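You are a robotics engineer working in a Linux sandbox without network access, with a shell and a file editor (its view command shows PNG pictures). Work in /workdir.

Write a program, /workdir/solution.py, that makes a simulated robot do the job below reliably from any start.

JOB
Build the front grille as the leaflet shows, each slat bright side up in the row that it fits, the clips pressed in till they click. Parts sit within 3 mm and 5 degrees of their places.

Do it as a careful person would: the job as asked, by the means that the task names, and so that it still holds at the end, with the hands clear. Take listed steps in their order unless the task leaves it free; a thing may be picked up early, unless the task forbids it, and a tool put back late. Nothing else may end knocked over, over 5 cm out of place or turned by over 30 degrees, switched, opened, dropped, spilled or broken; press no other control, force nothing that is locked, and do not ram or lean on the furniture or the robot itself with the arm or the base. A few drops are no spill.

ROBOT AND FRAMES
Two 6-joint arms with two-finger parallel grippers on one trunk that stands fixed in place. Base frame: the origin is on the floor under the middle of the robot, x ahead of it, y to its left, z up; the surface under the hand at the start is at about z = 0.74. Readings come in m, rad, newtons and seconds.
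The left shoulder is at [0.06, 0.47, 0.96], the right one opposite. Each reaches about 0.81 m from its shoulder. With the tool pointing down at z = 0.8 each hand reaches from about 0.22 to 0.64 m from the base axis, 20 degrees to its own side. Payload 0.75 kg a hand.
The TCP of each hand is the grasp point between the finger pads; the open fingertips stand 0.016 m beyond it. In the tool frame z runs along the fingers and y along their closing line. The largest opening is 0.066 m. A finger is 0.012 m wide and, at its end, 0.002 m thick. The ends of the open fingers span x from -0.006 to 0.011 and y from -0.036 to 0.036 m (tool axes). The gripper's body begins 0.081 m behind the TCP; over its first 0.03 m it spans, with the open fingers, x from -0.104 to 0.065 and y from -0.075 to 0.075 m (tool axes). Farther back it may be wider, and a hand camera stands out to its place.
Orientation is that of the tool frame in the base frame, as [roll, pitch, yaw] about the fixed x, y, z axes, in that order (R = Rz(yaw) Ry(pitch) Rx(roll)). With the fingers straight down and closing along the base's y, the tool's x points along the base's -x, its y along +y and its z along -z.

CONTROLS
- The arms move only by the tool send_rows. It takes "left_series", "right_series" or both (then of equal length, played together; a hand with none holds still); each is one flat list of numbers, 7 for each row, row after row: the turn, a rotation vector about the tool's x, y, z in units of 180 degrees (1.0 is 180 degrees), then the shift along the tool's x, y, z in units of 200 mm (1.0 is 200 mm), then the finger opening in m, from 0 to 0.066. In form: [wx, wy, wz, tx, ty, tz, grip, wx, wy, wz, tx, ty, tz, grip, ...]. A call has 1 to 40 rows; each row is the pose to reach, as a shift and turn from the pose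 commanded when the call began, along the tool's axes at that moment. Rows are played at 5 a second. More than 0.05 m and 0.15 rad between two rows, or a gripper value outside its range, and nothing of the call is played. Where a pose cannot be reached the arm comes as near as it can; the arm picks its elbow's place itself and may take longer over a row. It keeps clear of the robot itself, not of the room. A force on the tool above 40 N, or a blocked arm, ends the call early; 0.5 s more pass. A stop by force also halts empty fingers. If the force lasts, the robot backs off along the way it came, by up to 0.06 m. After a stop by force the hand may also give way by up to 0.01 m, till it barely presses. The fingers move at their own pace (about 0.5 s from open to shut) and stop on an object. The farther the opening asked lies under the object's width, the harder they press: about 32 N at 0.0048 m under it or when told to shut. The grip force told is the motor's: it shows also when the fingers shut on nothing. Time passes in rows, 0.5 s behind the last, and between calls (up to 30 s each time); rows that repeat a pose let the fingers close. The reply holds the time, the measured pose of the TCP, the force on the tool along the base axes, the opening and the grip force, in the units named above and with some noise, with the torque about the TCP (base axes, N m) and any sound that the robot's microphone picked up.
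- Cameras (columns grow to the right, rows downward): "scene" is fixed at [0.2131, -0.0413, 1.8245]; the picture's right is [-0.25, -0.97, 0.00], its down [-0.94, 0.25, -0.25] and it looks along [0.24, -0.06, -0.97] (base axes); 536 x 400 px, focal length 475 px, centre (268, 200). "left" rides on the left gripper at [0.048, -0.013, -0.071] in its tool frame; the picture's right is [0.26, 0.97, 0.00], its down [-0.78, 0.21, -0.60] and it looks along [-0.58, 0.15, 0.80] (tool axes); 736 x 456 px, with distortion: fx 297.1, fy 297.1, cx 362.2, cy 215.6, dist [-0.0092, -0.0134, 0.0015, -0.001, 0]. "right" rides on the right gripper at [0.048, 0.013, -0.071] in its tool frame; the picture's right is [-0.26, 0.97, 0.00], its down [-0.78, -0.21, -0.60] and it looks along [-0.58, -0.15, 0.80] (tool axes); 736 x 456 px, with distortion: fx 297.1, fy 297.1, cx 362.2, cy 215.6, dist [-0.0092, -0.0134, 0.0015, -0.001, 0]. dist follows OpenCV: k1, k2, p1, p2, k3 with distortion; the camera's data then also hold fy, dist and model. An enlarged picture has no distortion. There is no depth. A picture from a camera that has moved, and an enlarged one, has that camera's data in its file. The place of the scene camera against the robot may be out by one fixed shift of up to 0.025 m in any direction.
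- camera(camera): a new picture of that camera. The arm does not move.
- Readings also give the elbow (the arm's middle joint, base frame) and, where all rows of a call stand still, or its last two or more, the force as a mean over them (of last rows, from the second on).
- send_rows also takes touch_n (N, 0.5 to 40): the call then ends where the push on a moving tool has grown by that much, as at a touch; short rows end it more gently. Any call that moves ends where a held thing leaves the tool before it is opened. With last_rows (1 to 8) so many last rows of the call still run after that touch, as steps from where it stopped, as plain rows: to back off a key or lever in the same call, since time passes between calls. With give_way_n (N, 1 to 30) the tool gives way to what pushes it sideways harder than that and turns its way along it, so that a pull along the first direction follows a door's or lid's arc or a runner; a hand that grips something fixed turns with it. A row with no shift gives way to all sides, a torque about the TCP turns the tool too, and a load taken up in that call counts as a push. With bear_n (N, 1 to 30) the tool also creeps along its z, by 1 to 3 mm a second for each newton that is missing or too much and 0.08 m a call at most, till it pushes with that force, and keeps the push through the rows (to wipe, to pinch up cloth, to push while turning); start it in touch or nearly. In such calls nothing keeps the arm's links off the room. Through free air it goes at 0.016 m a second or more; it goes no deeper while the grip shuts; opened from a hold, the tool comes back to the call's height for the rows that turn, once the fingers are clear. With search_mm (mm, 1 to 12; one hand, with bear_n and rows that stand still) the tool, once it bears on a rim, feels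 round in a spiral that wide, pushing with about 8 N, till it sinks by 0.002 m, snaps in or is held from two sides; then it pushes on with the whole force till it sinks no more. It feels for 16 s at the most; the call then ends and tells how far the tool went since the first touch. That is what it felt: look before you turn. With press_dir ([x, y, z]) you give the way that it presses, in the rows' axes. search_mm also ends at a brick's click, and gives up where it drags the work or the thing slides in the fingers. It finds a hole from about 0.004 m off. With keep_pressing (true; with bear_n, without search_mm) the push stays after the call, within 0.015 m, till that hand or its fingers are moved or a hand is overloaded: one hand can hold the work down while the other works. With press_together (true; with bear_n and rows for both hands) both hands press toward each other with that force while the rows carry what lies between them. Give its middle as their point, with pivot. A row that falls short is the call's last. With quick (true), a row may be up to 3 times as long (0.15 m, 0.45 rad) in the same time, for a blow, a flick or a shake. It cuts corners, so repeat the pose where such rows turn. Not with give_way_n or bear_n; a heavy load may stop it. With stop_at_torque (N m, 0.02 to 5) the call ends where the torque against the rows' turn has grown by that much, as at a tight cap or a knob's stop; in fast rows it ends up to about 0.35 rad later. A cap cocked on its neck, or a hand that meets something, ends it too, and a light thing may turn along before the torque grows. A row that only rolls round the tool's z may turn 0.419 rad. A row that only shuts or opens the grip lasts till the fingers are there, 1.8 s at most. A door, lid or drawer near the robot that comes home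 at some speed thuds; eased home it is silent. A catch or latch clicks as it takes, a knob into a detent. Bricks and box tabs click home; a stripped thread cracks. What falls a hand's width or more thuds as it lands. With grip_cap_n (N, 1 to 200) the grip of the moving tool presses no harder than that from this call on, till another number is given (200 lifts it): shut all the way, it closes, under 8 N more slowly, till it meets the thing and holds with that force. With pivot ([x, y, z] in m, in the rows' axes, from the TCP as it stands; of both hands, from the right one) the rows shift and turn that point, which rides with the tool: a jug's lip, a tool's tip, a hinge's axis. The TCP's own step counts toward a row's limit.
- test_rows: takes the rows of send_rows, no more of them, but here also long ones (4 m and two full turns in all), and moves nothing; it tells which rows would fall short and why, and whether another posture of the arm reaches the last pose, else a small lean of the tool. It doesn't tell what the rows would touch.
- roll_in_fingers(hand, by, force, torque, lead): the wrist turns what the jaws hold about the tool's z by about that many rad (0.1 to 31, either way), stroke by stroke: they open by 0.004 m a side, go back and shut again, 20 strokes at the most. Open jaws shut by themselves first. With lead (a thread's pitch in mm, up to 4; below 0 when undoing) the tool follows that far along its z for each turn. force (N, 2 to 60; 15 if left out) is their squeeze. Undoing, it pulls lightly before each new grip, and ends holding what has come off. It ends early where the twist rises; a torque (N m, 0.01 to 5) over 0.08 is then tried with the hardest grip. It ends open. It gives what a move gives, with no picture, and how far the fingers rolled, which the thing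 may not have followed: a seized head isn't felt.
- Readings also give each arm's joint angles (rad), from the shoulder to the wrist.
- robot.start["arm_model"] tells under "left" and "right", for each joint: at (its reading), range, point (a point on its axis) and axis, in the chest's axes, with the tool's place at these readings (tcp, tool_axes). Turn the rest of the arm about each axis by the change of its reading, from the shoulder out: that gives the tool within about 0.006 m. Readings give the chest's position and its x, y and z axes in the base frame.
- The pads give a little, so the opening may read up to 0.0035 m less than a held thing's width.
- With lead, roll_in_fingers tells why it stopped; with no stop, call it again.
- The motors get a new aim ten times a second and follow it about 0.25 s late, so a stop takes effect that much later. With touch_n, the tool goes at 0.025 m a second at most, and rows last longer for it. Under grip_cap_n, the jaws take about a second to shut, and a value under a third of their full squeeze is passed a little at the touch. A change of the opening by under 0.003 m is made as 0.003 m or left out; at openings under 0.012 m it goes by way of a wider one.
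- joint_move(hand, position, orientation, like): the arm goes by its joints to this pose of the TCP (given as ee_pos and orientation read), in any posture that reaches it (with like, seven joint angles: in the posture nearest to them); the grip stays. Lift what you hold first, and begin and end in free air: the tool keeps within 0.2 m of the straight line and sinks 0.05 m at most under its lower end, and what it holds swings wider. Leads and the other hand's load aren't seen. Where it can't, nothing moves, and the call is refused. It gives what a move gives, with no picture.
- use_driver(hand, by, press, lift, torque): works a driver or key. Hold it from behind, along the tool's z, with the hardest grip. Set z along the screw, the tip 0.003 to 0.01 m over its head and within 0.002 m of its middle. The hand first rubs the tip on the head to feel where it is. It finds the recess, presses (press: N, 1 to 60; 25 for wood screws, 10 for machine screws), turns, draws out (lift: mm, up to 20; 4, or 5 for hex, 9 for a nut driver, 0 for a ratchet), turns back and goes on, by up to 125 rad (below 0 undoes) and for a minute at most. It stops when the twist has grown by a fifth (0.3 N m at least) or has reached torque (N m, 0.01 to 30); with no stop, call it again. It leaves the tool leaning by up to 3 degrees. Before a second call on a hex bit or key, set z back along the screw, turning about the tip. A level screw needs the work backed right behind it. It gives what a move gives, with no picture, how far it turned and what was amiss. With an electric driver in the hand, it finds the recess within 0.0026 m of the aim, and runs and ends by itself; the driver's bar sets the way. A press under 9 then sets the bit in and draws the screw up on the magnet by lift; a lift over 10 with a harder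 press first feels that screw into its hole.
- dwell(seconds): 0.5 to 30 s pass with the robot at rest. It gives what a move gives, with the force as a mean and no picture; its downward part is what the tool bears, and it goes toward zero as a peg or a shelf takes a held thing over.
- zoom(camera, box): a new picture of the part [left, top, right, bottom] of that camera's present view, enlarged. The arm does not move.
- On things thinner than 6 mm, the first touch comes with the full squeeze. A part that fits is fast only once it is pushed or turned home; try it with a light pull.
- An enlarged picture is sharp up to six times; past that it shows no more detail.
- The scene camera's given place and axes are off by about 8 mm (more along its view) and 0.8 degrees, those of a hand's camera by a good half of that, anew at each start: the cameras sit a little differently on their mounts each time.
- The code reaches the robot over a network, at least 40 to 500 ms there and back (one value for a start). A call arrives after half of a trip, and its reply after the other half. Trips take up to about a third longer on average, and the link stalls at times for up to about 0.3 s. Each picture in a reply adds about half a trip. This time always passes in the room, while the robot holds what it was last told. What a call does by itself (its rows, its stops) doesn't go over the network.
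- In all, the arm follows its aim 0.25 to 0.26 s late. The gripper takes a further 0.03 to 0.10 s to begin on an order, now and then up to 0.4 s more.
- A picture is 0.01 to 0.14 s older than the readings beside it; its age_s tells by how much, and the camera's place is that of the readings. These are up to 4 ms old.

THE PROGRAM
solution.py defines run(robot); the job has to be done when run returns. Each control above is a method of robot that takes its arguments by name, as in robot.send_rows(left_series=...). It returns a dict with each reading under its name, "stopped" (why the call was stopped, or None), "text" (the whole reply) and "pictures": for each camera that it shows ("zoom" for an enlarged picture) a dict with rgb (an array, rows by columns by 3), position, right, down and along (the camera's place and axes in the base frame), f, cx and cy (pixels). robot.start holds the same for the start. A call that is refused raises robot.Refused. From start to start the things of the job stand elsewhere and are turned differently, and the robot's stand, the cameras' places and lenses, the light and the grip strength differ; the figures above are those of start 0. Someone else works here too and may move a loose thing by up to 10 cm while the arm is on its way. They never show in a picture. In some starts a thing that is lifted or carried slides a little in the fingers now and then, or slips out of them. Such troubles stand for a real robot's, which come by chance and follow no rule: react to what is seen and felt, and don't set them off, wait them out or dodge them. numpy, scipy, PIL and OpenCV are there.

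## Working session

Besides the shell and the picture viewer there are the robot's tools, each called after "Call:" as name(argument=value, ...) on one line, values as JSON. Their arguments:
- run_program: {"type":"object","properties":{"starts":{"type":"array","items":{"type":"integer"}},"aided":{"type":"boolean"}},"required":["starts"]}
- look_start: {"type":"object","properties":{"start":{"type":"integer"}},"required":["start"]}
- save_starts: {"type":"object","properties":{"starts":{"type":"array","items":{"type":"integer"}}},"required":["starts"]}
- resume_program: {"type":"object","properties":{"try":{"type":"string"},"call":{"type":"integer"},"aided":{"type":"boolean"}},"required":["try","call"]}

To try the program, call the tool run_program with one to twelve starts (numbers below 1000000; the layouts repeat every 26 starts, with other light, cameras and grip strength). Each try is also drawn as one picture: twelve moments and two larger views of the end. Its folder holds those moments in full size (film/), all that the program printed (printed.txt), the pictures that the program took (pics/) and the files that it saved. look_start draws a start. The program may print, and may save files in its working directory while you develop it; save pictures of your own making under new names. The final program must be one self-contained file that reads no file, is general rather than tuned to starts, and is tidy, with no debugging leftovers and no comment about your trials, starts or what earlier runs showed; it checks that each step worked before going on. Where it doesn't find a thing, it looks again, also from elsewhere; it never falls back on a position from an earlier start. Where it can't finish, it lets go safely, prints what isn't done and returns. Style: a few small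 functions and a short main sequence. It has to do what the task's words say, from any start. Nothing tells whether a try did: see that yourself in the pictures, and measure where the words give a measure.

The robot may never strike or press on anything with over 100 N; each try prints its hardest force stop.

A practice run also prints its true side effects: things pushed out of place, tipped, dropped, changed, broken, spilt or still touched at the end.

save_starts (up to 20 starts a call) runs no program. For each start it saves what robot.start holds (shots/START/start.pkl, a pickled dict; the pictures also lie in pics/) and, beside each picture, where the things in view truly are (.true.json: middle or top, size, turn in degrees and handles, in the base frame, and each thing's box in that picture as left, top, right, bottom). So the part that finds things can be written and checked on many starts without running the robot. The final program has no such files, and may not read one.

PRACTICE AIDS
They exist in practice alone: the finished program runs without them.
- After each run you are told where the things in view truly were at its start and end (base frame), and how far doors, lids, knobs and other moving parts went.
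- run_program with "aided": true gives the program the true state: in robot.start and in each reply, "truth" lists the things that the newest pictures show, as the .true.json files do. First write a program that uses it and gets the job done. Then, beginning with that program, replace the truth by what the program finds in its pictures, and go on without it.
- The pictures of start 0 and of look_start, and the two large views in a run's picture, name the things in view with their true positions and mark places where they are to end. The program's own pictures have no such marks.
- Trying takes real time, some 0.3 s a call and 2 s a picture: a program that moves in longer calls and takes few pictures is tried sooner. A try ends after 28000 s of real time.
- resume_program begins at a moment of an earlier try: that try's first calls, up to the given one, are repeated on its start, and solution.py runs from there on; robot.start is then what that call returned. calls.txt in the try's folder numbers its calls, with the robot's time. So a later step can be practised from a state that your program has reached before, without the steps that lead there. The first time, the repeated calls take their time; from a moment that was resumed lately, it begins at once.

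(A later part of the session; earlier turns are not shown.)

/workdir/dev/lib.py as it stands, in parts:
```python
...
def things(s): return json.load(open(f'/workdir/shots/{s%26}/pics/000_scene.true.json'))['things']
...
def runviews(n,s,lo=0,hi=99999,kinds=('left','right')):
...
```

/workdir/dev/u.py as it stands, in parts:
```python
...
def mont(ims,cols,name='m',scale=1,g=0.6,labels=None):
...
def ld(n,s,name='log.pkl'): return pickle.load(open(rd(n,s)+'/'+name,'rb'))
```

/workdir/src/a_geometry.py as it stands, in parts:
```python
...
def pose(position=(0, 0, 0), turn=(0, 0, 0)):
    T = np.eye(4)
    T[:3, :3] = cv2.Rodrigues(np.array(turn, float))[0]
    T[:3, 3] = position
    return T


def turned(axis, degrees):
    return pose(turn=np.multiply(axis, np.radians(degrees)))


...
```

```bash
cd /workdir && cat src/i_job.py src/x_dev.py src/x_full.py src/x_res.py src/x_jam.py; cat dev/lib.py dev/lg.sh dev/mkres.py dev/ed.py dev/q2.py
```

```text
# ---------------------------------------------------------------- the job

DECK = 0.024
HOLES = [[0.1517, 0.085], [-0.1517, 0.085], [0.1143, -0.085], [-0.1143, -0.085]]


def move_part(bench, part, T, things, targets, chance):
    """Takes the part at T to whichever target is the easiest; returns that target's index."""
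    fixed = [*bench.things.values(), (PLATFORM, np.eye(4))]
    takes = holds(bench.arms, part, T, fixed + things, [0.012, 0.007])
    takes = [take._replace(cost=take.cost + chance()) for take in takes]
    plans = [plan(bench, part, takes, holds(bench.arms, part, target, fixed + things[:1], [0.009])) for target in targets]
    index = int(np.argmin([cost for cost, _, _ in plans]))
    cost, chain, meetings = plans[index]
    if chain is None:
        raise Trouble("no grasp leads from where the part lies to its place")
    LOG('plan', round(cost, 1), *['%s %s %d c%.1f %s;' % (h.arm.side[0], mm(apply(h.grasp.pose, TIP)), np.degrees(np.arccos(-h.grasp.pose[2, 2])), h.cost, h.opening) for h in chain])
    carry(bench, part, T, things, chain, meetings, targets[index])
    return index


def find_slat(bench, length):
    """The pose of the slat of this length, and the other slats near it."""
    for view in bench.sightings():
        for guess, _ in sorted(spot_slats(view), key=lambda slat: abs(slat[1] - length)):
            views = bench.look_across(guess, 0.25, SLAT_GAZES) if guess[1, 3] > bench.frame[1, 3] - 0.2 else []
            for view in views:
                view.hide(bench.frame, FRAME_BODY.solids, 1)
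            near = [T for view in views[:1] for T, _ in spot_slats(view, guess[:2, 3] + [[-0.25], [0.25]])]
            slats = [measure_slat(views, T) or (raised(T, -0.004), 0.3) for T in near if abs(apply(inv(guess), T[:3, 3])[1]) < 0.06]
            for T, found in slats:
                if found == length:
                    return T, [(slat_part(other).body, S) for S, other in slats if S is not T]
    raise Trouble("the slat is nowhere to be seen")


def measure_frame(bench, views):
    frame, share = fit_outline(bench.frame, views, frame_edges, lambda view: view.light, [0.004, 0.004, 0, 0, 0, 0.02], (9, 4, 3, 3))
    LOG('frame', round(share, 2), mm(step_to(bench.frame, frame)[[0, 1, 5]]))
    if share > 0.5 and norm(step_to(bench.frame, frame) * [1, 1, 0, 0, 0, 0.15]) > 0.001:
        bench.frame = frame


def fit_slat(bench, row, chance):
    length, seat = SLAT_LENGTHS[row], pose([0, 0.054 - 0.027 * row, 0.016])
    T, neighbours = find_slat(bench, length)
    move_part(bench, slat_part(length), T, [(Body([prism(FRAME_OUTLINE, 0, 0.008)]), bench.frame)] + neighbours, [bench.frame @ seat], chance)
    views = bench.look_across(bench.frame @ seat, 0.27, SLAT_GAZES)
    measure_frame(bench, views)
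    found = measure_slat(views, raised(bench.frame @ seat, 0.008))
    LOG('SEATED', found and mm(step_to(seat, inv(bench.frame) @ found[0])))


def fit_surround(bench, chance):
    for view in bench.sightings():
        score, guess = spot_surround(view)
        views = bench.look_across(guess, 0.27, WIDE_GAZES) if score > 0.3 else []
        if views:
            T, share = fit_outline(guess, views, surround_edges, lambda view: view.warmth, [0.01, 0.01, 0.003, 0.01, 0.01, 0.05], (14, 6, 3, 3))
            LOG('surround', round(score, 2), round(share, 2), mm(step_to(guess, T)))
            if share > 0.6:
                break
    else:
        raise Trouble("the surround is nowhere to be seen")
    move_part(bench, surround_part(), T, [(Body([prism(FRAME_OUTLINE, 0, 0.024)]), bench.frame)], [raised(bench.frame, DECK)], chance)
    views = bench.look_across(raised(bench.frame, DECK), 0.27, WIDE_GAZES)
    T, share = fit_outline(raised(bench.frame, DECK), views, surround_edges, lambda view: -view.light, [0.004, 0.004, 0.004, 0.02, 0.02, 0.02], (9, 4, 3, 3))
    measure_frame(bench, views)
    LOG('SEATED', round(share, 2), mm(step_to(pose(DECK * Z), inv(bench.frame) @ T)))


def look_for_clips(bench, place):
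    views = bench.look_around(np.r_[place[:2], TABLE + 0.02])
    for view in views:
        view.hide(bench.frame, [prism(FRAME_OUTLINE, 0, 0.029), prism(SURROUND_OUTER, 0, 0.05)], 1)
    return measure_clips(views, place) if views else []


def fit_clip(bench, holes, chance):
    for view in bench.sightings():
        view.hide(bench.frame, [prism(SURROUND_OUTER, 0, 0.05)], 1)
        clips = next(filter(None, (look_for_clips(bench, place) for place in spot_clips(view))), None)
        if clips:
            break
    else:
        raise Trouble("no clip is to be seen")
    part = clip_part()
    if clips[0][2, 2] > 0.99 and abs(clips[0][2, 3] - TABLE - 0.0335) < 0.003:
        clips[0][2, 3] = TABLE + 0.034
    targets = [bench.frame @ pose([*hole, DECK + SURROUND_HEIGHT + 0.001]) for hole in holes]
    grille = Body([prism(FRAME_OUTLINE, 0, 0.029), prism(SURROUND_OUTER, 0, 0.036)]), bench.frame
    clicks = sum(arm.clicks for arm in bench.arms)
    index = move_part(bench, part, clips[0], [grille] + [(part.body, T) for T in clips[1:]], targets, chance)
    del holes[index]
    bench.look_around(targets[index][:3, 3])
    LOG('CLICK', sum(arm.clicks for arm in bench.arms) > clicks or press(bench, targets[index]))


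def attempt(bench, name, step):
    """Repeats a step, with more and more chance in its plan, till it has worked."""
    rng = np.random.default_rng(0)
    for count in range(3):
        try:
            LOG('=====', name, count)
            return step(lambda: rng.uniform(0, 3 * count))
        except Trouble as trouble:
            print(f"{name}: {trouble}")
            LOG('TROUBLE', trouble)
            for arm in bench.arms:
                if arm.load:
                    arm.send([arm.aim])
                    try:
                        check_grip(arm)
                    except Trouble:
                        continue
                    set_down(bench, arm)
    raise Trouble(f"{name} is not in place")


def build(robot):
    bench = Bench(robot)
    bench.set_up()
    SAVE(bench)
    for row in range(5):
        attempt(bench, f"slat {row + 1}", functools.partial(fit_slat, bench, row))
    attempt(bench, "the surround", functools.partial(fit_surround, bench))
    holes = list(HOLES)
    while holes:
        attempt(bench, f"clip {5 - len(holes)}", functools.partial(fit_clip, bench, holes))
    bench.park(*bench.arms)
import pickle
np.set_printoptions(precision=4, suppress=True, linewidth=200)
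class Tap:
    def __init__(s, robot): s.robot, s.start, s.log = robot, robot.start, []; s.Refused = robot.Refused; s.truth = robot.start.get('truth'); _tap[:] = [s]; globals()['_log_file'] = 'log.txt'
    def __getattr__(s, name):
        def call(**kw):
            r = getattr(s.robot, name)(**kw)
            s.log.append((name, kw, {k: v for k, v in r.items() if k != 'pictures'})); s.pictures = r.get('pictures')
            if r.get('stopped'): LOG('STOP', name, r['stopped'])
            if r.get('truth'): s.truth = r['truth']
            return r
        return call
def tool(p, yaw=0, lean=0, leandir=0):
    a = np.radians(leandir)
    return pose(p, np.radians(lean) * np.array([np.sin(a), -np.cos(a), 0])) @ turned(Z, yaw) @ DOWN
def park(arm):
    s = np.sign(arm.shoulder[1]); return np.array([s * 1.07, -0.1, 1.6, 0, 1.5, 0])
def slim(v):
    d = dict(v.__dict__); d.pop('rgb'); d.pop('light'); d.pop('warmth'); return d
LOGS = []
def LOG(*a):
    LOGS.append(' '.join(str(x) for x in a))
    if _log_file: open(_log_file, 'a').write('%s %s\n' % (len(_tap[0].log) if _tap else '', LOGS[-1]))
_log_file = None; _tap = []
def mm(x): return (np.asarray(x) * 1000).round(1)
OUT = {}
def SAVE(b): OUT['cal'] = {a.side: dict(base=a.base, offsets=a.offsets, mount=a.mount, tip=a.tip) for a in b.arms}; OUT['frame'] = b.frame; OUT['scene'] = b.scene_pose; OUT['given'] = {a.side: a.given_mount for a in b.arms}; OUT['shape'] = b.robot.start['pictures']['scene']['rgb'].shape
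def truth(b, name):
    return [t for t in b.robot.truth or [] if name in t['name']]
def PEEK(arm):
    arm.look(); n = 'clip' if arm.load.body.radius < 0.05 else 'surround' if len(arm.load.twins) == 1 else 'grille slat'
    OUT.setdefault('peeks', []).append((len(arm.robot.log), arm.side, arm.tool(), arm.held, n, arm.robot.truth))
def run(robot):
    robot = Tap(robot)
    try: build(robot)
    except Trouble as t: print('NOT DONE', t)
    except Exception:
        import traceback; t = traceback.format_exc(); LOG(t); print(t[-250:])
    finally:
        OUT['log'] = robot.log; pickle.dump(OUT, open('out.pkl', 'wb'))
def restore(robot):
    r = robot.send_rows(left_series=[0, 0, 0, 0, 0, 0, robot.start['left_grip_width']]) if 'left_ee_pos' in robot.start else robot.dwell(seconds=0.5)
    st = dict(r); st['pictures'] = {'scene': dict(rgb=np.zeros(ST['shape']))}
    for side in ('left', 'right'):
        T = pose(r[side + '_ee_pos'], Rotation.from_euler('xyz', r[side + '_orientation']).as_rotvec()) @ ST['given'][side]
        st['pictures'][side] = dict(position=T[:3, 3], right=T[:3, 0], down=T[:3, 1], along=T[:3, 2])
    robot.start = st
    b = Bench.__new__(Bench); b.robot, b.things, b.frame, b.scene_pose = robot, {}, ST['frame'], ST['scene']
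    b.arms = [Arm(robot, s) for s in ('left', 'right')]
    for a in b.arms:
        a.__dict__.update(ST['cal'][a.side]); a.jump(a.q)
    SAVE(b)
    return b
def run(robot):
    robot = Tap(robot)
    try: go(restore(robot))
    except Trouble as t: print('NOT DONE', t)
    except Exception:
        import traceback; t = traceback.format_exc(); LOG(t); print(t[-250:])
    finally:
        OUT['log'] = robot.log; pickle.dump(OUT, open('out.pkl', 'wb'))
def go(b):
    b.note_things(b.overview())
    T = look_for_clips(b, np.array([0.5608, -0.0315, 0.76]))[0]; T[2, 3] = TABLE + 0.034
    part = clip_part()
    for trial in range(10):
        hs = [h for h in holds(b.arms[1:], part, T, [], [0.012]) if abs(np.degrees(np.arccos(-h.grasp.pose[2, 2])) - 33) < 1]
        take = sorted(hs, key=lambda h: h.cost)[0]; arm, tool = take.arm, T @ take.twin @ take.grasp.pose
        if trial >= 5: tool = raised(tool, 0.002)
        b.travel(arm, arm.solve(raised(tool, 0.05))) if trial == 0 else None
        arm.set_grip(take.opening); arm.settle(raised(tool, 0.022), tool); arm.slide(tool, 0.005); arm.make_good()
        def st():
            v = arm.look((184, 60, 552, 288)); return [(t['centre'], t['yaw'], t['tilt']) for t in truth(b, 'stand')]
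        arm.set_grip(0); t0 = arm.tool(); LOG('trial', trial, mm(arm.width), mm(step_to(tool, t0)), st())
        for h in ([0.02] if trial % 2 else [0.003, 0.006, 0.01, 0.015, 0.02]):
            arm.slide(raised(tool, h), 0.008); LOG('   up', mm(step_to(t0, arm.tool())))
        LOG('   stand', st())
        arm.slide(tool, 0.005); arm.set_grip(take.opening); arm.slide(raised(tool, 0.03))
import glob,json,pickle,time,sys,os
for f in sorted(glob.glob('/workdir/src/[a-w]_*.py')): exec(compile(open(f).read(),f,'exec'))
exec(open('/workdir/src/x_dev.py').read())
from u import mont,gam,rd,ld
def pic(f):
    p=json.load(open(f)); p['rgb']=cv2.imread(f[:-4]+'png')[...,::-1].copy()
    for k in ('position','right','down','along','dist'):
        if k in p: p[k]=np.array(p[k],float)
    return p
def pics(n,s,kind='*'): return [pic(f) for f in sorted(glob.glob(rd(n,s)+f'/pics/*_{kind}.json')) if 'true' not in f]
class Fake:
    def __init__(s,start): s.start=pickle.load(open(f'/workdir/shots/{start%26}/start.pkl','rb')); s.queue=[]
    def camera(s,camera): return {'pictures':{camera:s.queue.pop(0)}}
    def zoom(s,camera,box): return {'pictures':{'zoom':s.queue.pop(0)}}
def asview(arm,p): arm.robot.queue=[p]; return arm.look()
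def draw(view,T,outline,im=None,col=(0,255,0),spacing=0.004):
    im=gam(np.nan_to_num(view.rgb)).copy() if im is None else im
    P,_=along(*outline(view,T),spacing)
    for u in view.project(apply(T,P)):
        if abs(u).max()<5000: cv2.circle(im,(int(round(u[0])),int(round(u[1]))),1,col,-1)
    return im
def stitched(o):
    t=o['tiles']; p=dict(t[0]); p['rgb']=np.vstack([np.hstack([t[0]['rgb'],t[1]['rgb']]),np.hstack([t[2]['rgb'],t[3]['rgb']])]); return p
def survey(s): return ld(15 if s<12 else 16,s,'out.pkl')
def things(s): return json.load(open(f'/workdir/shots/{s%26}/pics/000_scene.true.json'))['things']
def calarm(s,side,c):
    a=Arm(Fake(s),side); a.base,a.offsets,a.mount,a.tip=c['base'],c['offsets'],c['mount'],c['tip']; return a
def runarm(n,s,side,c):
    f=Fake(s); f.start['pictures'][side]=pics(n,s,side)[0]; a=Arm(f,side); a.base,a.offsets,a.mount,a.tip=c['base'],c['offsets'],c['mount'],c['tip']; return a
def runviews(n,s,lo=0,hi=99999,kinds=('left','right')):
    "calibrated hand views of a run, by call number"
    o=ld(n,s,'out.pkl'); files=sorted((f for f in glob.glob(rd(n,s)+'/pics/*.json') if 'true' not in f),key=lambda f:int(os.path.basename(f).split('_')[0]))
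    calls=[(i+1,e) for i,e in enumerate(o['log']) if e[0] in('camera','zoom')]; files=files[len(files)-len(calls):]; out=[]
    for (c,e),f in zip(calls,files):
        side=e[1]['camera']
        if lo<=c<=hi and side in kinds:
            p=pic(f)
            if side=='scene': v=View(p,o['scene'])
            else:
                a=calarm(s,side,o['cal'][side]); a.given_mount=o['given'][side] if 'given' in o else a.given_mount
                a.width=next(x[2][side+'_grip_width'] for x in o['log'][c::-1] if side+'_grip_width' in x[2]); v=asview(a,p); v.tool=v.T@inv(a.mount)
            v.call,v.side,v.pic=c,side,p; out.append(v)
    return out,o
def rect(v,T,lo,hi,z,cell):
    return np.nan_to_num(v.sample(v.rgb,v.project(apply(T,grid(lo,hi,z,cell)))))[::-1]
#!/bin/bash
# lg.sh run start [pattern of lines to drop] [from call] [to call]
grep -v '^ \|^$' /workdir/runs/$(printf %03d $1)_start$2/log.txt | awk -v a=${4:-0} -v b=${5:-99999} '$1>=a && $1<=b' | grep -Ev " (${3:-zzz})" | tr -s ' ' | sed 's/\[ /[/g; s/ \]/]/g' | cut -c1-150
# mkres.py run start exp : builds solution.py for resume_program
import sys,base64,zlib,subprocess
from lib import *
n,s,exp=int(sys.argv[1]),int(sys.argv[2]),sys.argv[3]
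o=ld(n,s,'out.pkl'); st={k:o[k] for k in('cal','frame','scene')}
if 'given' in o: st['given']=o['given']; st['shape']=o['shape']
else:
    p=pickle.load(open(f'/workdir/shots/{s}/start.pkl','rb')); st['shape']=p['pictures']['scene']['rgb'].shape
    f=Fake(s); f.start=p; st['given']={x:Arm(f,x).given_mount for x in('left','right')}
blob=base64.b64encode(zlib.compress(pickle.dumps(st))).decode()
src=''.join(open(f).read() for f in sorted(glob.glob('/workdir/src/[a-w]_*.py')))+open('/workdir/src/x_dev.py').read()
src+=f'\nimport base64,zlib\nST=pickle.loads(zlib.decompress(base64.b64decode("{blob}")))\n'+open('/workdir/src/x_res.py').read()+open(f'/workdir/src/x_{exp}.py').read()
compile(src,'s','exec'); open('/workdir/solution.py','w').write(src)
def sub(f,a,b,n=1):
    s=open('/workdir/src/'+f).read(); assert s.count(a)>=1,(f,a); open('/workdir/src/'+f,'w').write(s.replace(a,b) if n==0 else s.replace(a,b,n))
def cut(f,a,b,new):
    s=open('/workdir/src/'+f).read(); i=s.index(a); j=s.index(b,i) if b else len(s); open('/workdir/src/'+f,'w').write(s[:i]+new+s[j:])
from lib import *
def tp(t): return pose(t['centre'])@turned(Z,t['yaw'])
n=int(sys.argv[1])
for s in map(int,sys.argv[2:]):
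    o=ld(n,s,'out.pkl'); f0=[t for t in things(s) if t['name']=='grille frame'][0]
    W=o['frame']@inv(raised(tp(f0),-0.0145))
    for call,side,tool,held,name,tr in o['peeks']:
        P=tool@held; c=P[:3,3] if name=='grille slat' else apply(P,[0,0,0.0075 if name=='surround' else -0.009])
        t=min([t for t in tr if name in t['name'] and 'stand' not in t['name']],key=lambda t:norm(apply(W,t['centre'])-c),default=None)
        if t is None: print(s,call,name,'unseen'); continue
        fr=[t for t in tr if t['name']=='grille frame']
        d=(apply(W,t['centre'])-c)@o['frame'][:3,:3]
        print(s,call,side[0],name[-4:],'lean %2.0f'%np.degrees(np.arccos(-tool[2,2])),'true-believed',mm(d),'tilt',t['tilt'],t['foot_top_z'] if name!='clip' else '',mm((np.array(fr[0]['centre'])-f0['centre'])@tp(f0)[:3,:3])[:2] if fr else '')
```

```bash
cd /workdir && ls runs dev; ls runs/025_start1 runs/025_start1/pics | head -30
```

```text
dev:
base0.py
cal.pkl
cal2.pkl
cam0.py
e1.py
e2.py
ed.py
fing0.py
kin0.py
kin1.py
kin2.py
lat0.py
lg.sh
lib.py
loc0.py
mkres.py
p1.py
p2.py
q1.py
q2.py
s0.py
s1.py
s10.py
s2.py
s3.py
s4.py
s5.py
s6.py
s7.py
s8.py
s9.py
t1.py
t2.py
t3.py
u.py
v1.py
v2.py

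runs:
003_start0
004_start0
005_start0
006_start0
007_start0
008_start0
008_start10
008_start15
008_start9
009_start1
009_start15
010_start1
010_start15
011_start1
011_start15
012_start1
013_start0
013_start17
013_start18
013_start7
014_start0
014_start17
014_start18
014_start7
015_start0
015_start1
015_start10
015_start11
015_start2
015_start3
015_start4
015_start5
015_start6
015_start7
015_start8
015_start9
016_start12
016_start13
016_start14
016_start15
016_start16
016_start17
016_start18
016_start19
016_start20
016_start21
016_start22
016_start23
017_start13
017_start19
017_start22
018_start5
018_start9
019_start0
019_start1
019_start3
020_start0
020_start2
020_start9
021_start9
022_start9
023_start9
024_start9
025_start1
025_start17
025_start18
runs/025_start1:
calls.txt
film
film.png
log.txt
out.pkl
pics
printed.txt
solution.py

runs/025_start1/pics:
000_left.json
000_left.png
000_right.json
000_right.png
000_scene.json
000_scene.png
004_zoom.json
004_zoom.png
005_zoom.json
005_zoom.png
006_zoom.json
006_zoom.png
007_zoom.json
007_zoom.png
010_left.json
010_left.png
012_left.json
012_left.png
015_left.json
```

View /workdir/runs/025_start1/film.png

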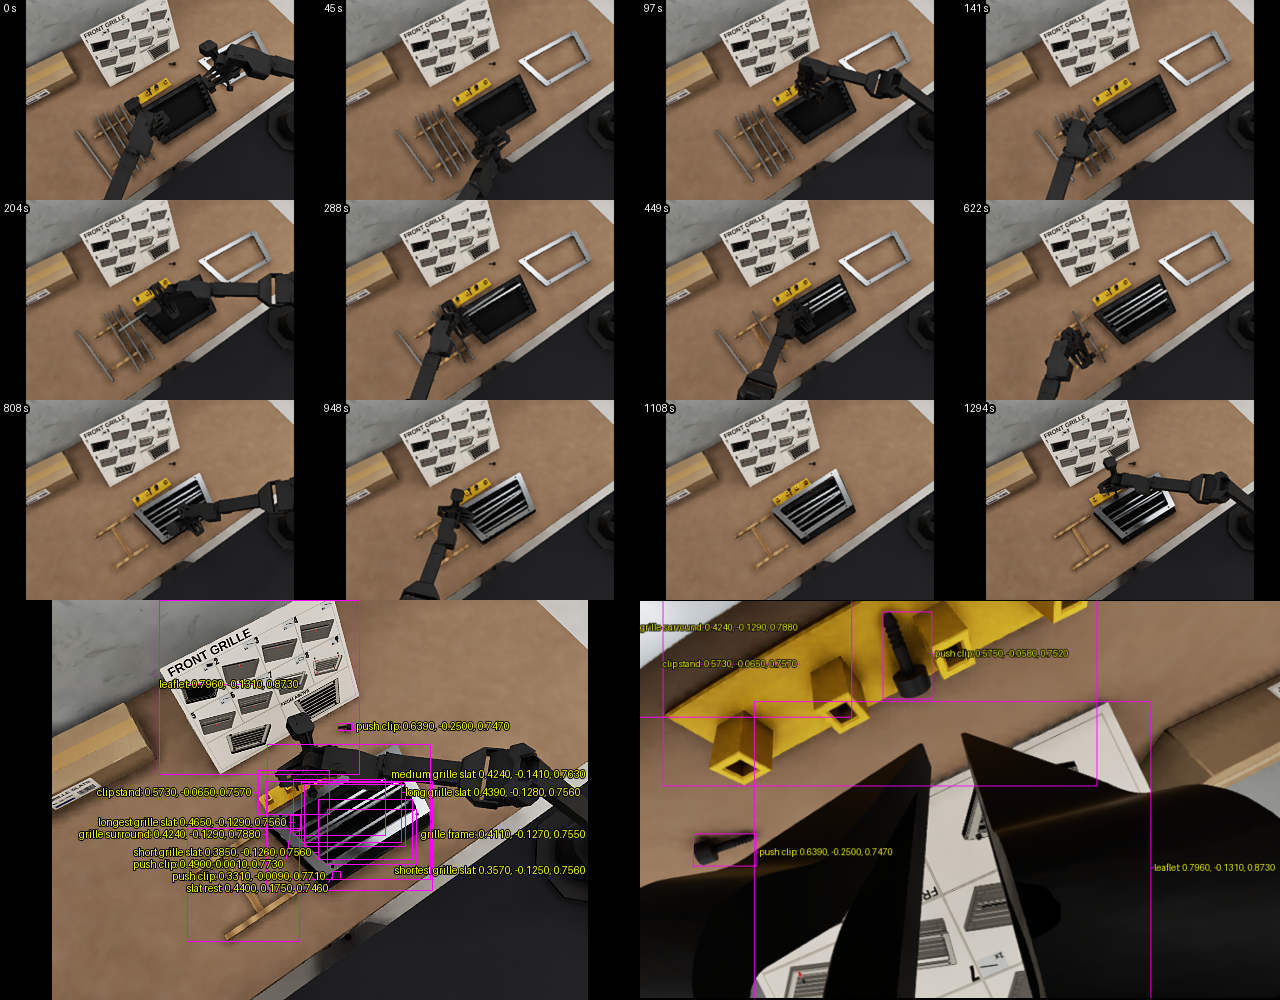

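```bash
cd /workdir && dev/lg.sh 25 1 'make good|things|fingers|calibrated' | head -150
```

```text
66 ===== slat 1 0
78 slat 332.8 0 106.0 [31. 32. 30. 26.] [24. 25. 23. 21.] 25.7 5.2
78 plan 16.3 l [32.3 0. -4.2] 32 c2.5 0.022; r [2. 0. -4.6] 24 c0.0 None; r [2. 0. -4.6] 24 c3.8 0.019;
83 settle 2 [-0.4 0.7 -0.8 4.8 4.7 1.]
85 closed left 9.0 10.0 [0.5 -0.3 0.1 1.1 2.9 3.5]
86 travel left 0.14 0.02 0.004
95 settle 3 [-0.3 0.3 0.2 0.6 0.9 -2.7]
96 giver moved [-1.6 -0.3 -3.5 4.8 3.7 -2.1]
97 closed right 9.0 10.0 [2.6 1.5 1.4 0.7 -6.1 7.9]
105 settle 2 [0.4 -0. 0.1 -0.1 -4.6 0.8]
109 lowered -6.0 [-0.1 0. -0.3] [-9.9, -6.6, 9.9]
117 frame 0.93 [0.3 -0.4 1.]
117 slat 329.6 0 126.0 [29. 28. 24. 26.] [17. 16. 14. 16.] 24.0 0.0
117 SEATED [0.2 0.5 -0.3 0. -0. 0.6]
117 ===== slat 2 0
128 slat 319.3 0 105.0 [27. 27. 34. 28.] [21. 22. 25. 22.] 27.1 -2.9
128 plan 16.3 l [32.3 0. -4.2] 32 c2.5 0.022; r [2. 0. -4.6] 24 c0.0 None; r [2. 0. -4.6] 24 c3.8 0.019;
135 settle 4 [-0.5 0.7 -0.5 1.1 2.6 -2.5]
137 closed left 9.0 10.0 [0.9 -0.9 0.6 1.1 6.5 2.8]
138 travel left 0.14 0.02 0.0033
147 settle 3 [0.4 -0. 0.3 -0.1 -1.9 2.9]
148 giver moved [-1.9 -0.1 -3.1 5.1 5.5 -3.]
149 closed right 9.0 10.0 [2.2 0.5 1.2 0.8 -6. 5.9]
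158 settle 3 [-0.2 -0. 1. -1.5 -1.6 0.5]
162 lowered -6.0 [-0.1 0.1 0.1] [-8.9, -6.2, 10.7]
170 frame 0.86 [0.6 -0.5 4.3]
170 slat 318.0 0 118.0 [27. 28. 22. 26.] [16. 17. 14. 15.] 23.5 3.2
170 SEATED [-0.8 -0.2 -0.5 -0. -3.2 -3.8]
170 ===== slat 3 0
181 slat 307.9 0 104.0 [25. 27. 30. 27.] [19. 23. 23. 22.] 26.3 8.8
181 plan 9.4 l [32.3 0. -4.2] 32 c2.6 0.022; l [32.3 0. -4.2] 32 c6.8 0.019;
185 settle 1 [0.2 -0.2 0.5 -3.9 1.9 1.2]
188 closed left 9.0 10.0 [-0.4 -1.1 0.1 2.7 -1.2 -0.1]
189 travel left 0.2 0.15 -0.0078
198 settle 5 [0.4 -0.3 0.7 -4.9 -0.9 1.]
202 lowered -6.0 [1.2 -3.4 4.7] [-5.7, 8.0, 7.7]
206 settle 3 [0.2 0.1 0.7 0.3 0.4 -0.5]
210 lowered -6.0 [1.8 -3. 4.6] [-9.3, 10.9, 8.3]
213 settle 2 [-0.1 -0.2 -0. 0.4 1.2 4.5]
217 lowered -6.0 [1.6 -2.3 4.8] [-8.8, 11.8, 9.5]
220 settle 2 [-0.3 -0.3 0.5 -2. -2.7 -3.5]
224 lowered -6.0 [1.3 -1.7 4.1] [-11.9, 17.1, 11.1]
226 settle 1 [0.3 -0.5 0.6 0.2 1.1 1.6]
230 lowered -6.0 [1.4 -2.4 4.6] [-10.4, 14.0, 10.2]
232 settle 1 [-0.3 0.1 -0.2 2. -0.6 -2.]
236 lowered -6.0 [3.4 -2.4 4.5] [-7.1, 10.4, 8.5]
241 settle 4 [0.2 -0.8 0.9 -4.1 -4.4 -1.7]
245 lowered -6.0 [1.5 -2.7 4.7] [-6.6, 7.0, 7.3]
246 settle 0 [-0.4 -0.1 -0.3 0.3 -2.7 1.3]
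250 lowered -6.0 [2.6 -2.5 4.5] [-7.7, 10.3, 10.3]
252 settle 1 [0.3 -0.7 -0.5 0.9 -1.7 -0.4]
256 lowered -6.0 [3.8 -2.2 3.6] [-4.1, 5.6, 6.6]
265 frame 0.87 [0. 2.6 0.7]
265 slat 307.2 0 136.0 [40. 37. 31. 32.] [25. 23. 21. 22.] 30.3 73.7
265 SEATED [13. 4.7 7.4 0.3 -73.8 9.5]
265 ===== slat 4 0
276 slat 293.9 0 100.0 [26. 31. 25. 23.] [19. 25. 21. 18.] 16.1 3.1
276 plan 7.7 l [33. 0. -4.6] 24 c1.9 0.022; l [33. 0. -4.6] 24 c5.8 0.019;
282 settle 3 [-0.3 0.5 -0.1 -2. 0.6 2.7]
284 closed left 9.0 10.0 [-1. 1. -0. -0.5 -7.1 3.2]
285 travel left 0.08 0.04 0.0096
290 settle 2 [-0.1 -0.1 0.3 -3.7 -2.2 1.5]
294 lowered -6.0 [1.1 -0.2 0.3] [-3.4, 6.3, 8.5]
303 frame 0.89 [-0.7 0.7 -3.7]
303 slat 294.5 0 128.0 [31. 29. 23. 24.] [18. 17. 14. 14.] 23.5 3.3
303 SEATED [0.9 0.6 -0. -0. -3.3 -0.]
303 ===== slat 5 0
314 slat 284.1 0 107.0 [27. 28. 34. 28.] [21. 23. 26. 21.] 26.6 5.9
314 plan 6.7 l [-2. 0. -4.6] 24 c1.0 0.022; l [-2. 0. -4.6] 24 c5.6 0.019;
319 settle 2 [0.2 0.6 0.2 -1.1 0.1 2.3]
321 closed left 9.0 10.0 [0.3 -0.1 -0.3 1.3 -1.3 1.1]
322 travel left 0.08 0.04 0.0007
330 settle 4 [0.5 0.1 0.8 -3.1 -0.4 2.]
333 lowered -0.0 [1.5 -3.8 8.1] [2.3, -3.9, 4.7]
337 settle 3 [-0.6 -0.1 -0.1 -0.8 3.2 -0.2]
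341 lowered -6.0 [1.4 -0.4 1.1] [-2.5, 7.0, 6.9]
350 frame 0.84 [0. 1.1 -1.9]
350 slat 282.4 0 121.0 [29. 26. 23. 22.] [18. 16. 13. 13.] 24.0 0.0
350 SEATED [1.2 0.4 0.4 0. 0. 0.]
350 ===== the surround 0
361 surround 0.81 0.96 [0.7 0.1 -1.1 -0.7 -3.8 -16.]
361 plan 0.3 r [0. -85. 7.] 0 c0.3 0.032; r [0. -85. 7.] 0 c0.0 0.029;
366 settle 2 [0.4 0.7 -0.6 -1. 1.5 1.]
368 closed right 19.5 20.0 [-0.8 -1. -0.2 5.6 -1.5 -0.3]
374 settle 2 [0.3 -0.1 0.7 2.7 -2.9 -0.6]
376 lowered -6.0 [0.2 0.8 6.4] [-4.3, -4.3, 21.6]
379 settle 2 [-0.5 -0.3 0.1 -3.1 4.5 -2.6]
381 lowered -6.0 [1.1 1.8 6.5] [-6.0, -6.5, 19.5]
388 settle 6 [-0.1 -0.4 0.1 -2.3 -0.7 1.4]
390 lowered -6.0 [2.1 1.9 4.9] [-3.1, -4.6, 18.3]
396 settle 5 [0.5 0.1 -0.3 -2.3 -4.8 5.4]
398 lowered -6.0 [2.4 -0. 4.6] [-4.8, -5.2, 17.3]
402 settle 3 [0.1 0.5 0.2 -4.2 -0.7 -2.6]
404 lowered -6.0 [3.1 1.5 4.6] [-2.3, -3.7, 15.3]
409 settle 4 [-0.6 -0.3 -0.8 -2.2 1.5 -1.6]
411 lowered -6.0 [2.9 3.5 4.6] [-3.1, -4.4, 15.1]
413 settle 1 [0.4 -0.2 0.4 4.8 4.3 1.3]
415 lowered -6.0 [2.4 3.4 4.2] [-3.7, -3.3, 16.4]
419 settle 3 [0.2 0.5 0. 4.7 -0.9 -1.7]
421 lowered -6.0 [3.2 0.8 4.3] [-2.0, -4.2, 15.4]
422 settle 0 [-0.2 0.5 0.6 -2.2 1.4 1.4]
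424 lowered -6.0 [3.2 -1.4 3.2] [-4.4, -9.2, 14.1]
432 frame 0.19 [1. 0.2 -1.6]
432 SEATED 0.79 [-0.1 4.7 8.9 41.6 -42.4 -8.6]
432 ===== clip 1 0
446 clip 1.0 0.93 [543. -0.4 32.8] [-0. -0.08 1.]
446 clip 0.62 0.11 [510.5 -4.8 4.] [0.04 -1. -0.01]
446 plan 3.0 l [0. 0. 4.7] 33 c1.7 0.029; l [0. 0. 4.7] 33 c1.3 0.026;
452 settle 2 [0.3 0. -0.5 2.3 0.2 0.2]
455 closed left 16.2 17.0 [1. -0.5 -0.3 2. 4.9 -0.8]
457 stand 0.59 0.08
464 settle 4 [-0.6 -0.5 -0.6 -1.5 0.9 1.4]
465 lowered 24.0 [2.4 -1.4 32.] [-0.7, 1.3, 7.1]
466 settle 0 [0.1 0. 0.1 -0.5 -0.5 -2.4]
467 lowered 24.0 [1.6 -1.7 32.] [0.1, -0.2, 6.4]
470 settle 2 [-0.5 -0.1 0.1 1.8 -2.9 -4.2]
471 lowered 24.0 [2. -1.6 31.7] [-1.8, 0.5, 7.0]
473 settle 1 [0.1 0.1 0.5 1.3 3.6 -3.1]
474 lowered 24.0 [1.3 -1.4 31.5] [-1.3, -0.3, 6.8]
476 settle 1 [-0.6 -0.2 0.1 4.6 -0.3 -1.7]
477 lowered 24.0 [1.5 -0.8 31.6] [-3.0, 4.4, 7.4]
478 settle 0 [0.2 0.2 0.6 -2.1 -1.7 2.6]
483 lowered 0.0 [2.8 -3.5 10.1] [-2.4, 2.2, 8.4]
500 settle 3 [0.6 -0.2 1.1 -2.9 -1. -0.5]
512 press 46.0 [16. -11.5 -9.3] [1.4, -1.6, 16.5] 0
513 CLICK False
513 ===== clip 2 0
527 clip 1.0 0.86 [543.3 -110.6 32.8] [0. -0. 1.]
527 clip 0.97 0.65 [554.4 -74.7 14.5] [0.97 -0.07 0.23]
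527 clip 0.76 0.21 [514.8 -106.8 16.1] [0. -0. 1.]
527 clip 0.76 0.2 [516. -68.3 20.1] [-0. 0. 1.]
527 clip 0.71 0.17 [515.7 -89.7 18.4] [-0. 0. 1.]
527 clip 0.69 0.25 [514.1 -119.9 12.9] [0. 0. 1.]
527 clip 0.69 0.23 [540.9 -70.4 11.] [-0.88 0.45 -0.12]
527 plan 1.4 r [0. 0. 4.] 24 c0.7 0.029; r [0. 0. 4.] 24 c0.7 0.026;
534 settle 4 [-0.1 -0.3 -0.8 -1.8 -2.4 4.2]
537 closed right 16.2 17.0 [0.4 -0.1 -0.1 -1.5 4. 5.7]
539 stand 0.55 0.0
542 settle 0 [0.4 -0.2 -1. -1.6 -2.4 -1.9]
548 lowered -6.0 [1. 1.1 0.5] [-2.3, -4.0, 10.4]
564 settle 2 [-0.2 -0.2 -0.2 -1.3 3.6 2.3]
569 press 18.0 [1.5 1.9 0.1] [-3.0, -8.1, 21.2] 1
570 CLICK True
570 ===== clip 3 0
593 clip 0.94 0.67 [552.9 -75.4 13.5] [0.98 -0.09 0.19]
593 clip 0.76 0.16 [511. -54.2 5.9] [-0.22 -0.98 0.01]
593 clip 0.75 0.19 [516. -69.2 27.8] [0.06 -0.99 0.09]
593 clip 0.73 0.16 [516.5 -39.6 29.7] [0.11 0.95 -0.29]
593 clip 0.72 0.19 [515.7 -96.7 25.7] [0.04 -0.99 0.14]
593 clip 0.66 0.22 [515.3 -115.2 19.4] [-0.01 -0.78 0.63]
```

```bash
cd /workdir/dev && python3 q2.py 25 1 17 18; cat u.py; cd ..; dev/lg.sh 25 17 'make good|things|fingers|calibrated|settle|clip ' | head -90
```

```text
1 102 r slat lean 23 true-believed [ 0.2  0.4 -0.3] tilt 0 [0.818, 0.835] [0. 0.]
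1 154 r slat lean 24 true-believed [ 1.   1.2 -1.1] tilt 0 [0.818, 0.834] [0. 0.]
1 192 l slat lean 33 true-believed [ 3.8 -1.   0.6] tilt 1 [0.816, 0.835] [0. 0.]
1 287 l slat lean 24 true-believed [ 0.8 -0.9 -1. ] tilt 1 [0.818, 0.835] [-2.  -0.1]
1 325 l slat lean 24 true-believed [ 1.7 -1.7 -0.7] tilt 1 [0.815, 0.833] [-2.  -0.1]
1 371 r ound lean  1 true-believed [0.3 0.5 0.6] tilt 1 [0.829, 0.849] [-3.  -0.1]
1 459 l clip lean 34 true-believed [ 1.3 -0.3 -0. ] tilt 1  [-3.  -0.1]
1 541 r clip lean 25 true-believed [ 0.   0.2 -0.2] tilt 1  [-3.  -0.1]
17 105 r slat lean 33 true-believed [-0.4 -2.5 -1.4] tilt 1 [0.813, 0.832] [0. 0.]
17 221 r slat lean 32 true-believed [-5.3 -2.5 16.3] tilt 8 [0.818, 0.864] [ 3.1 -1.9]
18 89 l slat lean  0 true-believed [ 0.9  1.4 -0.9] tilt 0 [0.816, 0.832] [0. 0.]
18 140 l slat lean  0 true-believed [ 0.5  1.1 -1.1] tilt 0 [0.816, 0.834] [-1.  0.]
18 296 r slat lean 12 true-believed [ 1.8 -1.  -0.7] tilt 1 [0.814, 0.832] [-1.  0.]
18 338 l slat lean  1 true-believed [ 2.1  1.8 -2.2] tilt 0 [0.815, 0.833] [-1.  0.]
18 388 l slat lean  0 true-believed [ 0.1  1.9 -1. ] tilt 0 [0.817, 0.835] [-1.  0.]
18 437 r ound lean 12 true-believed [ 0.7 -1.3  0.6] tilt 1 [0.831, 0.85] [-1.  0.]
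18 485 l clip lean 33 true-believed [-1.5 -0.5 -1.9] tilt 0  [-1.  0.]
18 544 r clip lean 33 true-believed [ 0.1 -2.   0.9] tilt 1  [-1.  0.]
import pickle,glob,cv2,numpy as np,sys
np.set_printoptions(precision=4,suppress=True,linewidth=200)
def last(n=1): return sorted(glob.glob('/workdir/runs/*'),key=lambda s:int(s.split('/')[-1].split('_')[0]))[-n]
def rundir(n): return glob.glob('/workdir/runs/%03d_*'%n)[0]
def load(n=None,name='log.pkl'): return pickle.load(open((last() if n is None else rundir(n))+'/'+name,'rb'))
def gam(i,g=0.6): return (255*(i/255.)**g).astype('uint8')
def mont(ims,cols,name='m',scale=1,g=0.6,labels=None):
    H=max(i.shape[0] for i in ims); W=max(i.shape[1] for i in ims)
    rows=(len(ims)+cols-1)//cols; out=np.zeros((rows*H,cols*W,3),'uint8')
    for k,i in enumerate(ims):
        if i.ndim==2: i=np.dstack([i]*3)
        i=np.ascontiguousarray(gam(np.clip(i,0,255),g)[:,:,::-1])
        cv2.putText(i,str(k if labels is None else labels[k]),(4,16),0,0.55/min(1,scale)**.5,(0,255,0),1)
        out[k//cols*H:k//cols*H+i.shape[0],k%cols*W:k%cols*W+i.shape[1]]=i
    if scale!=1: out=cv2.resize(out,None,fx=scale,fy=scale,interpolation=cv2.INTER_AREA if scale<1 else cv2.INTER_CUBIC)
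    cv2.imwrite(f'/workdir/tmp/{name}.png',out)
def rd(n,s): return '/workdir/runs/%03d_start%d'%(n,s)
def ld(n,s,name='log.pkl'): return pickle.load(open(rd(n,s)+'/'+name,'rb'))
66 ===== slat 1 0
78 slat 333.6 0 106.0 [26. 34. 28. 34.] [20. 26. 24. 28.] 25.4 -8.4
78 slat 321.9 0 101.0 [33. 33. 22. 31.] [25. 28. 21. 29.] 23.6 -25.4
78 plan 16.9 l [33. 0. -4.6] 24 c1.8 0.022; r [2.7 0. -4.2] 33 c0.0 None; r [2.7 0. -4.2] 33 c5.1 0.019;
89 closed left 9.0 10.0 [0.5 -0.4 -1.2 -0.9 1. -1.3]
90 travel left 0.04 0.01 0.009
99 giver moved [-1.4 -0.6 -2.8 2.8 4. -4.1]
100 closed right 9.0 10.0 [1.4 2. 1.6 -2.1 1.2 1.]
116 lowered -6.0 [2.3 0.4 6.5] [-14.0, -11.3, 16.2]
122 lowered -0.0 [1.8 1.7 7.7] [-7.9, -5.4, 9.2]
130 lowered -6.0 [1.6 0.8 6.6] [-14.5, -11.2, 17.4]
136 lowered -0.0 [2.4 1.7 7.7] [-11.0, -7.6, 10.3]
147 lowered -6.0 [1.8 1.8 6.2] [-14.5, -10.7, 15.3]
151 lowered -0.0 [3.5 2. 7.5] [-1.9, -1.4, 4.9]
156 lowered 6.0 [3.6 2.6 15.5] [-5.7, -3.4, 8.2]
164 lowered 6.0 [3.8 0.3 14.6] [-9.9, -8.5, 10.4]
169 lowered -6.0 [1.1 3.3 -0.7] [-5.0, -3.0, 6.3]
177 frame 0.91 [-0.8 -3.4 -10.5]
177 slat 330.4 0 115.0 [24. 22. 21. 23.] [14. 13. 13. 14.] 23.5 -2.8
177 SEATED [-0.2 0.1 -0.1 0. 2.8 -1.8]
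177 ===== slat 2 0
188 slat 322.3 0 99.0 [27. 34. 23. 32.] [18. 27. 19. 26.] 24.6 -9.4
188 slat 283.6 0 119.0 [34. 31. 27. 26.] [25. 26. 23. 20.] 28.3 11.2
194 slat 318.6 0 74.0 [30. 33. 23. 21.] [22. 24. 26. 20.] 10.5 -98.0
194 plan 18.2 l [33. 0. -4.6] 24 c3.0 0.022; r [2.7 0. -4.2] 33 c0.0 None; r [2.7 0. -4.2] 33 c5.2 0.019;
204 closed left 7.6 10.0 [0.2 0.2 0.1 -0.1 -6.7 -1.3]
205 travel left 0.04 0.01 0.0075
215 giver moved [-1.5 -0.8 -3.1 3.8 3.9 -2.1]
216 closed right 8.3 10.0 [2.3 2.8 1.2 -0.8 -9.3 -1.]
228 lowered -6.0 [1.7 0.2 -2.6] [-6.2, -4.1, 4.2]
236 frame 0.96 [-0. -0.3 1.9]
236 slat 307.6 0 111.0 [23. 25. 24. 31.] [14. 14. 14. 20.] 22.6 3.4
236 SEATED [-5. -0.2 -0.1 -0. -3.4 -1.3]
236 ===== slat 3 0
247 slat 298.3 90.0 29.0 [29. 29. 33. 35.] [30. 32. 36. 32.] 9.8 -2.8
253 slat 284.8 0 120.0 [38. 30. 29. 23.] [29. 24. 26. 18.] 26.0 -7.3
253 slat 320.8 0 98.0 [30. 31. 24. 31.] [19. 25. 22. 25.] 25.9 -6.0
259 slat 285.5 0 98.0 [27. 30. 32. 32.] [20. 23. 25. 27.] 25.4 -3.1
268 slat 364.4 0 133.0 [18. 0. 30. 32.] [12. 0. 27. 28.] -56.2 450.1
268 slat 321.6 0 115.0 [31. 33. 28. 28.] [23. 25. 25. 22.] 24.9 -5.8
274 slat 285.5 0 108.0 [29. 32. 30. 28.] [23. 24. 24. 23.] 25.3 -3.2
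274 slat 325.4 0 91.0 [29. 31. 27. 24.] [25. 25. 26. 22.] 21.6 -20.4
280 slat 298.7 90.0 31.0 [31. 32. 32. 29.] [34. 35. 35. 30.] 9.6 -1.8
280 TROUBLE the slat is nowhere to be seen
280 ===== slat 3 1
291 slat 298.8 90.0 29.0 [29. 29. 34. 30.] [30. 32. 35. 32.] 9.2 -1.2
297 slat 285.6 0 122.0 [35. 33. 29. 27.] [27. 26. 26. 21.] 25.6 -9.2
297 slat 322.2 0 105.0 [28. 34. 23. 32.] [18. 27. 20. 26.] 24.8 -4.3
303 slat 285.2 0 100.0 [28. 31. 33. 32.] [22. 24. 25. 27.] 25.9 -6.4
312 slat 385.7 0 123.0 [16. 0. 29. 31.] [11. 0. 26. 28.] -65.1 477.4
312 slat 321.6 0 109.0 [30. 33. 26. 27.] [21. 24. 23. 22.] 25.0 -6.0
318 slat 285.4 0 120.0 [29. 36. 30. 32.] [21. 26. 25. 27.] 25.4 -9.8
318 slat 325.1 0 94.0 [28. 36. 27. 26.] [24. 29. 26. 25.] 20.2 -47.4
324 slat 299.3 90.0 29.0 [28. 30. 29. 27.] [31. 34. 33. 29.] 9.1 0.4
324 TROUBLE the slat is nowhere to be seen
324 ===== slat 3 2
335 slat 298.0 90.0 27.0 [26. 30. 30. 31.] [26. 32. 32. 32.] 10.1 -1.9
341 slat 282.6 0 120.0 [40. 30. 31. 24.] [30. 23. 27. 19.] 29.0 15.0
341 slat 321.1 0 102.0 [29. 30. 26. 30.] [20. 23. 22. 24.] 25.5 -3.3
347 slat 286.2 0 102.0 [27. 33. 32. 33.] [21. 25. 25. 28.] 24.9 -6.5
356 slat 307.5 0 128.0 [19. 0. 29. 32.] [12. 0. 26. 28.] -21.3 311.6
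356 slat 321.9 0 110.0 [30. 32. 27. 27.] [22. 22. 23. 22.] 24.9 -5.8
362 slat 284.4 0 110.0 [28. 34. 29. 29.] [21. 24. 23. 25.] 26.4 -9.9
362 slat 325.7 0 90.0 [28. 33. 26. 23.] [24. 26. 25. 23.] 19.8 -48.8
368 slat 298.4 90.0 29.0 [28. 32. 29. 29.] [30. 36. 33. 31.] 9.7 0.1
368 TROUBLE the slat is nowhere to be seen
```

```bash
cd /workdir/dev && cat > r1.py <<'E'
from lib import *
ims=[];labs=[]
for s in (1,17,18):
    o=ld(25,s,'out.pkl')
    for call,side,tool,held,name,tr in o['peeks']:
        if name!='grille slat': continue
        v=runviews(25,s,call,call)[0][0]
        ims.append(v.rgb); labs.append(f'{s} {call} {side}')
mont(ims[:12],3,scale=0.6,labels=labs)
E
python3 r1.py
```

```text
(no output)
```

View /workdir/tmp/m.png

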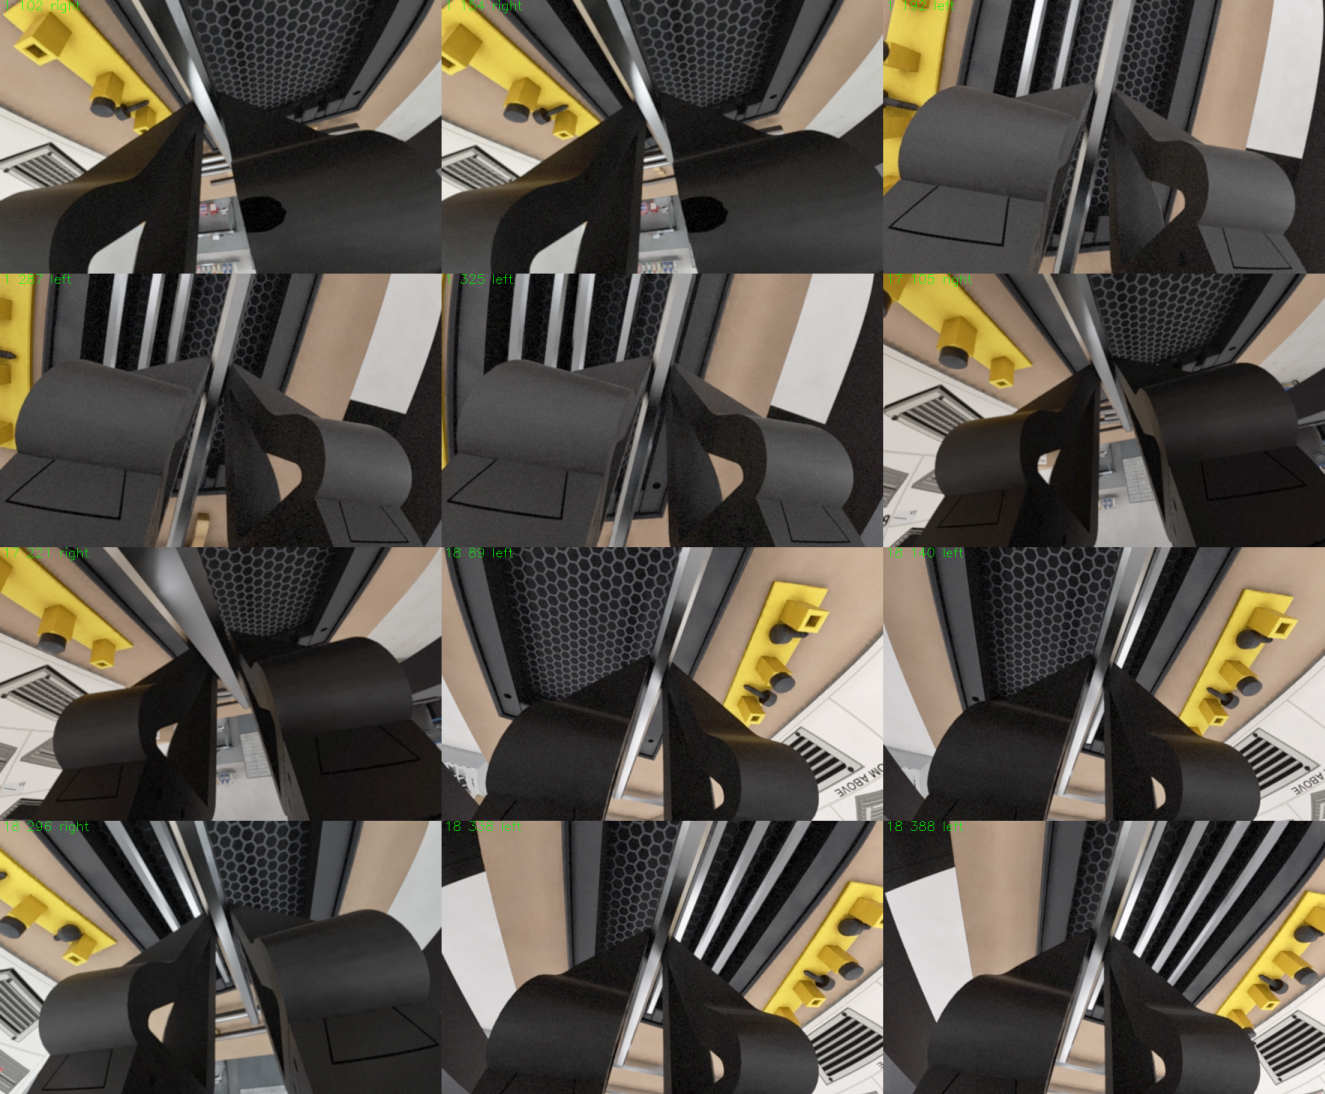

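```bash
cd /workdir/dev && cat > r2.py <<'E'
from lib import *
def tp(t): return pose(t['centre'])@turned(Z,t['yaw'])
s=17
vs,o=runviews(25,s,180,196)
print([(v.call,v.side) for v in vs])
for t in things(s): print(t['name'],t['centre'],t['yaw'],t['tilt'],t['size'])
mont([v.rgb for v in vs],2,scale=0.9,labels=[v.call for v in vs])
E
python3 r2.py
```

```text
[(185, 'left'), (188, 'left'), (191, 'left'), (194, 'left')]
grille frame [0.454, -0.096, 0.755] -92.0 0 [0.383, 0.199, 0.029]
shortest grille slat [0.428, 0.221, 0.76] -14.0 0 [0.282, 0.01, 0.016]
short grille slat [0.484, 0.388, 0.745] -1.0 90 [0.294, 0.01, 0.016]
medium grille slat [0.418, 0.182, 0.76] -14.0 0 [0.306, 0.01, 0.016]
long grille slat [0.437, 0.26, 0.76] -14.0 0 [0.318, 0.01, 0.016]
longest grille slat [0.447, 0.299, 0.76] -14.0 0 [0.33, 0.01, 0.016]
grille surround [0.468, -0.546, 0.747] 101.0 0 [0.372, 0.19, 0.015]
push clip [0.644, 0.076, 0.747] 3.0 77 [0.018, 0.018, 0.038]
push clip [0.62, -0.098, 0.766] -96.0 0 [0.018, 0.018, 0.038]
push clip [0.615, -0.153, 0.766] -96.0 0 [0.018, 0.018, 0.038]
push clip [0.612, -0.236, 0.749] -9.0 89 [0.018, 0.018, 0.038]
slat rest [0.437, 0.26, 0.746] -14.0 0 [0.184, 0.19, 0.012]
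clip stand [0.617, -0.126, 0.757] -96.0 0 [0.206, 0.048, 0.034]
leaflet [0.792, -0.129, 0.873] -92.0 0 [0.42, 0.193, 0.265]
```

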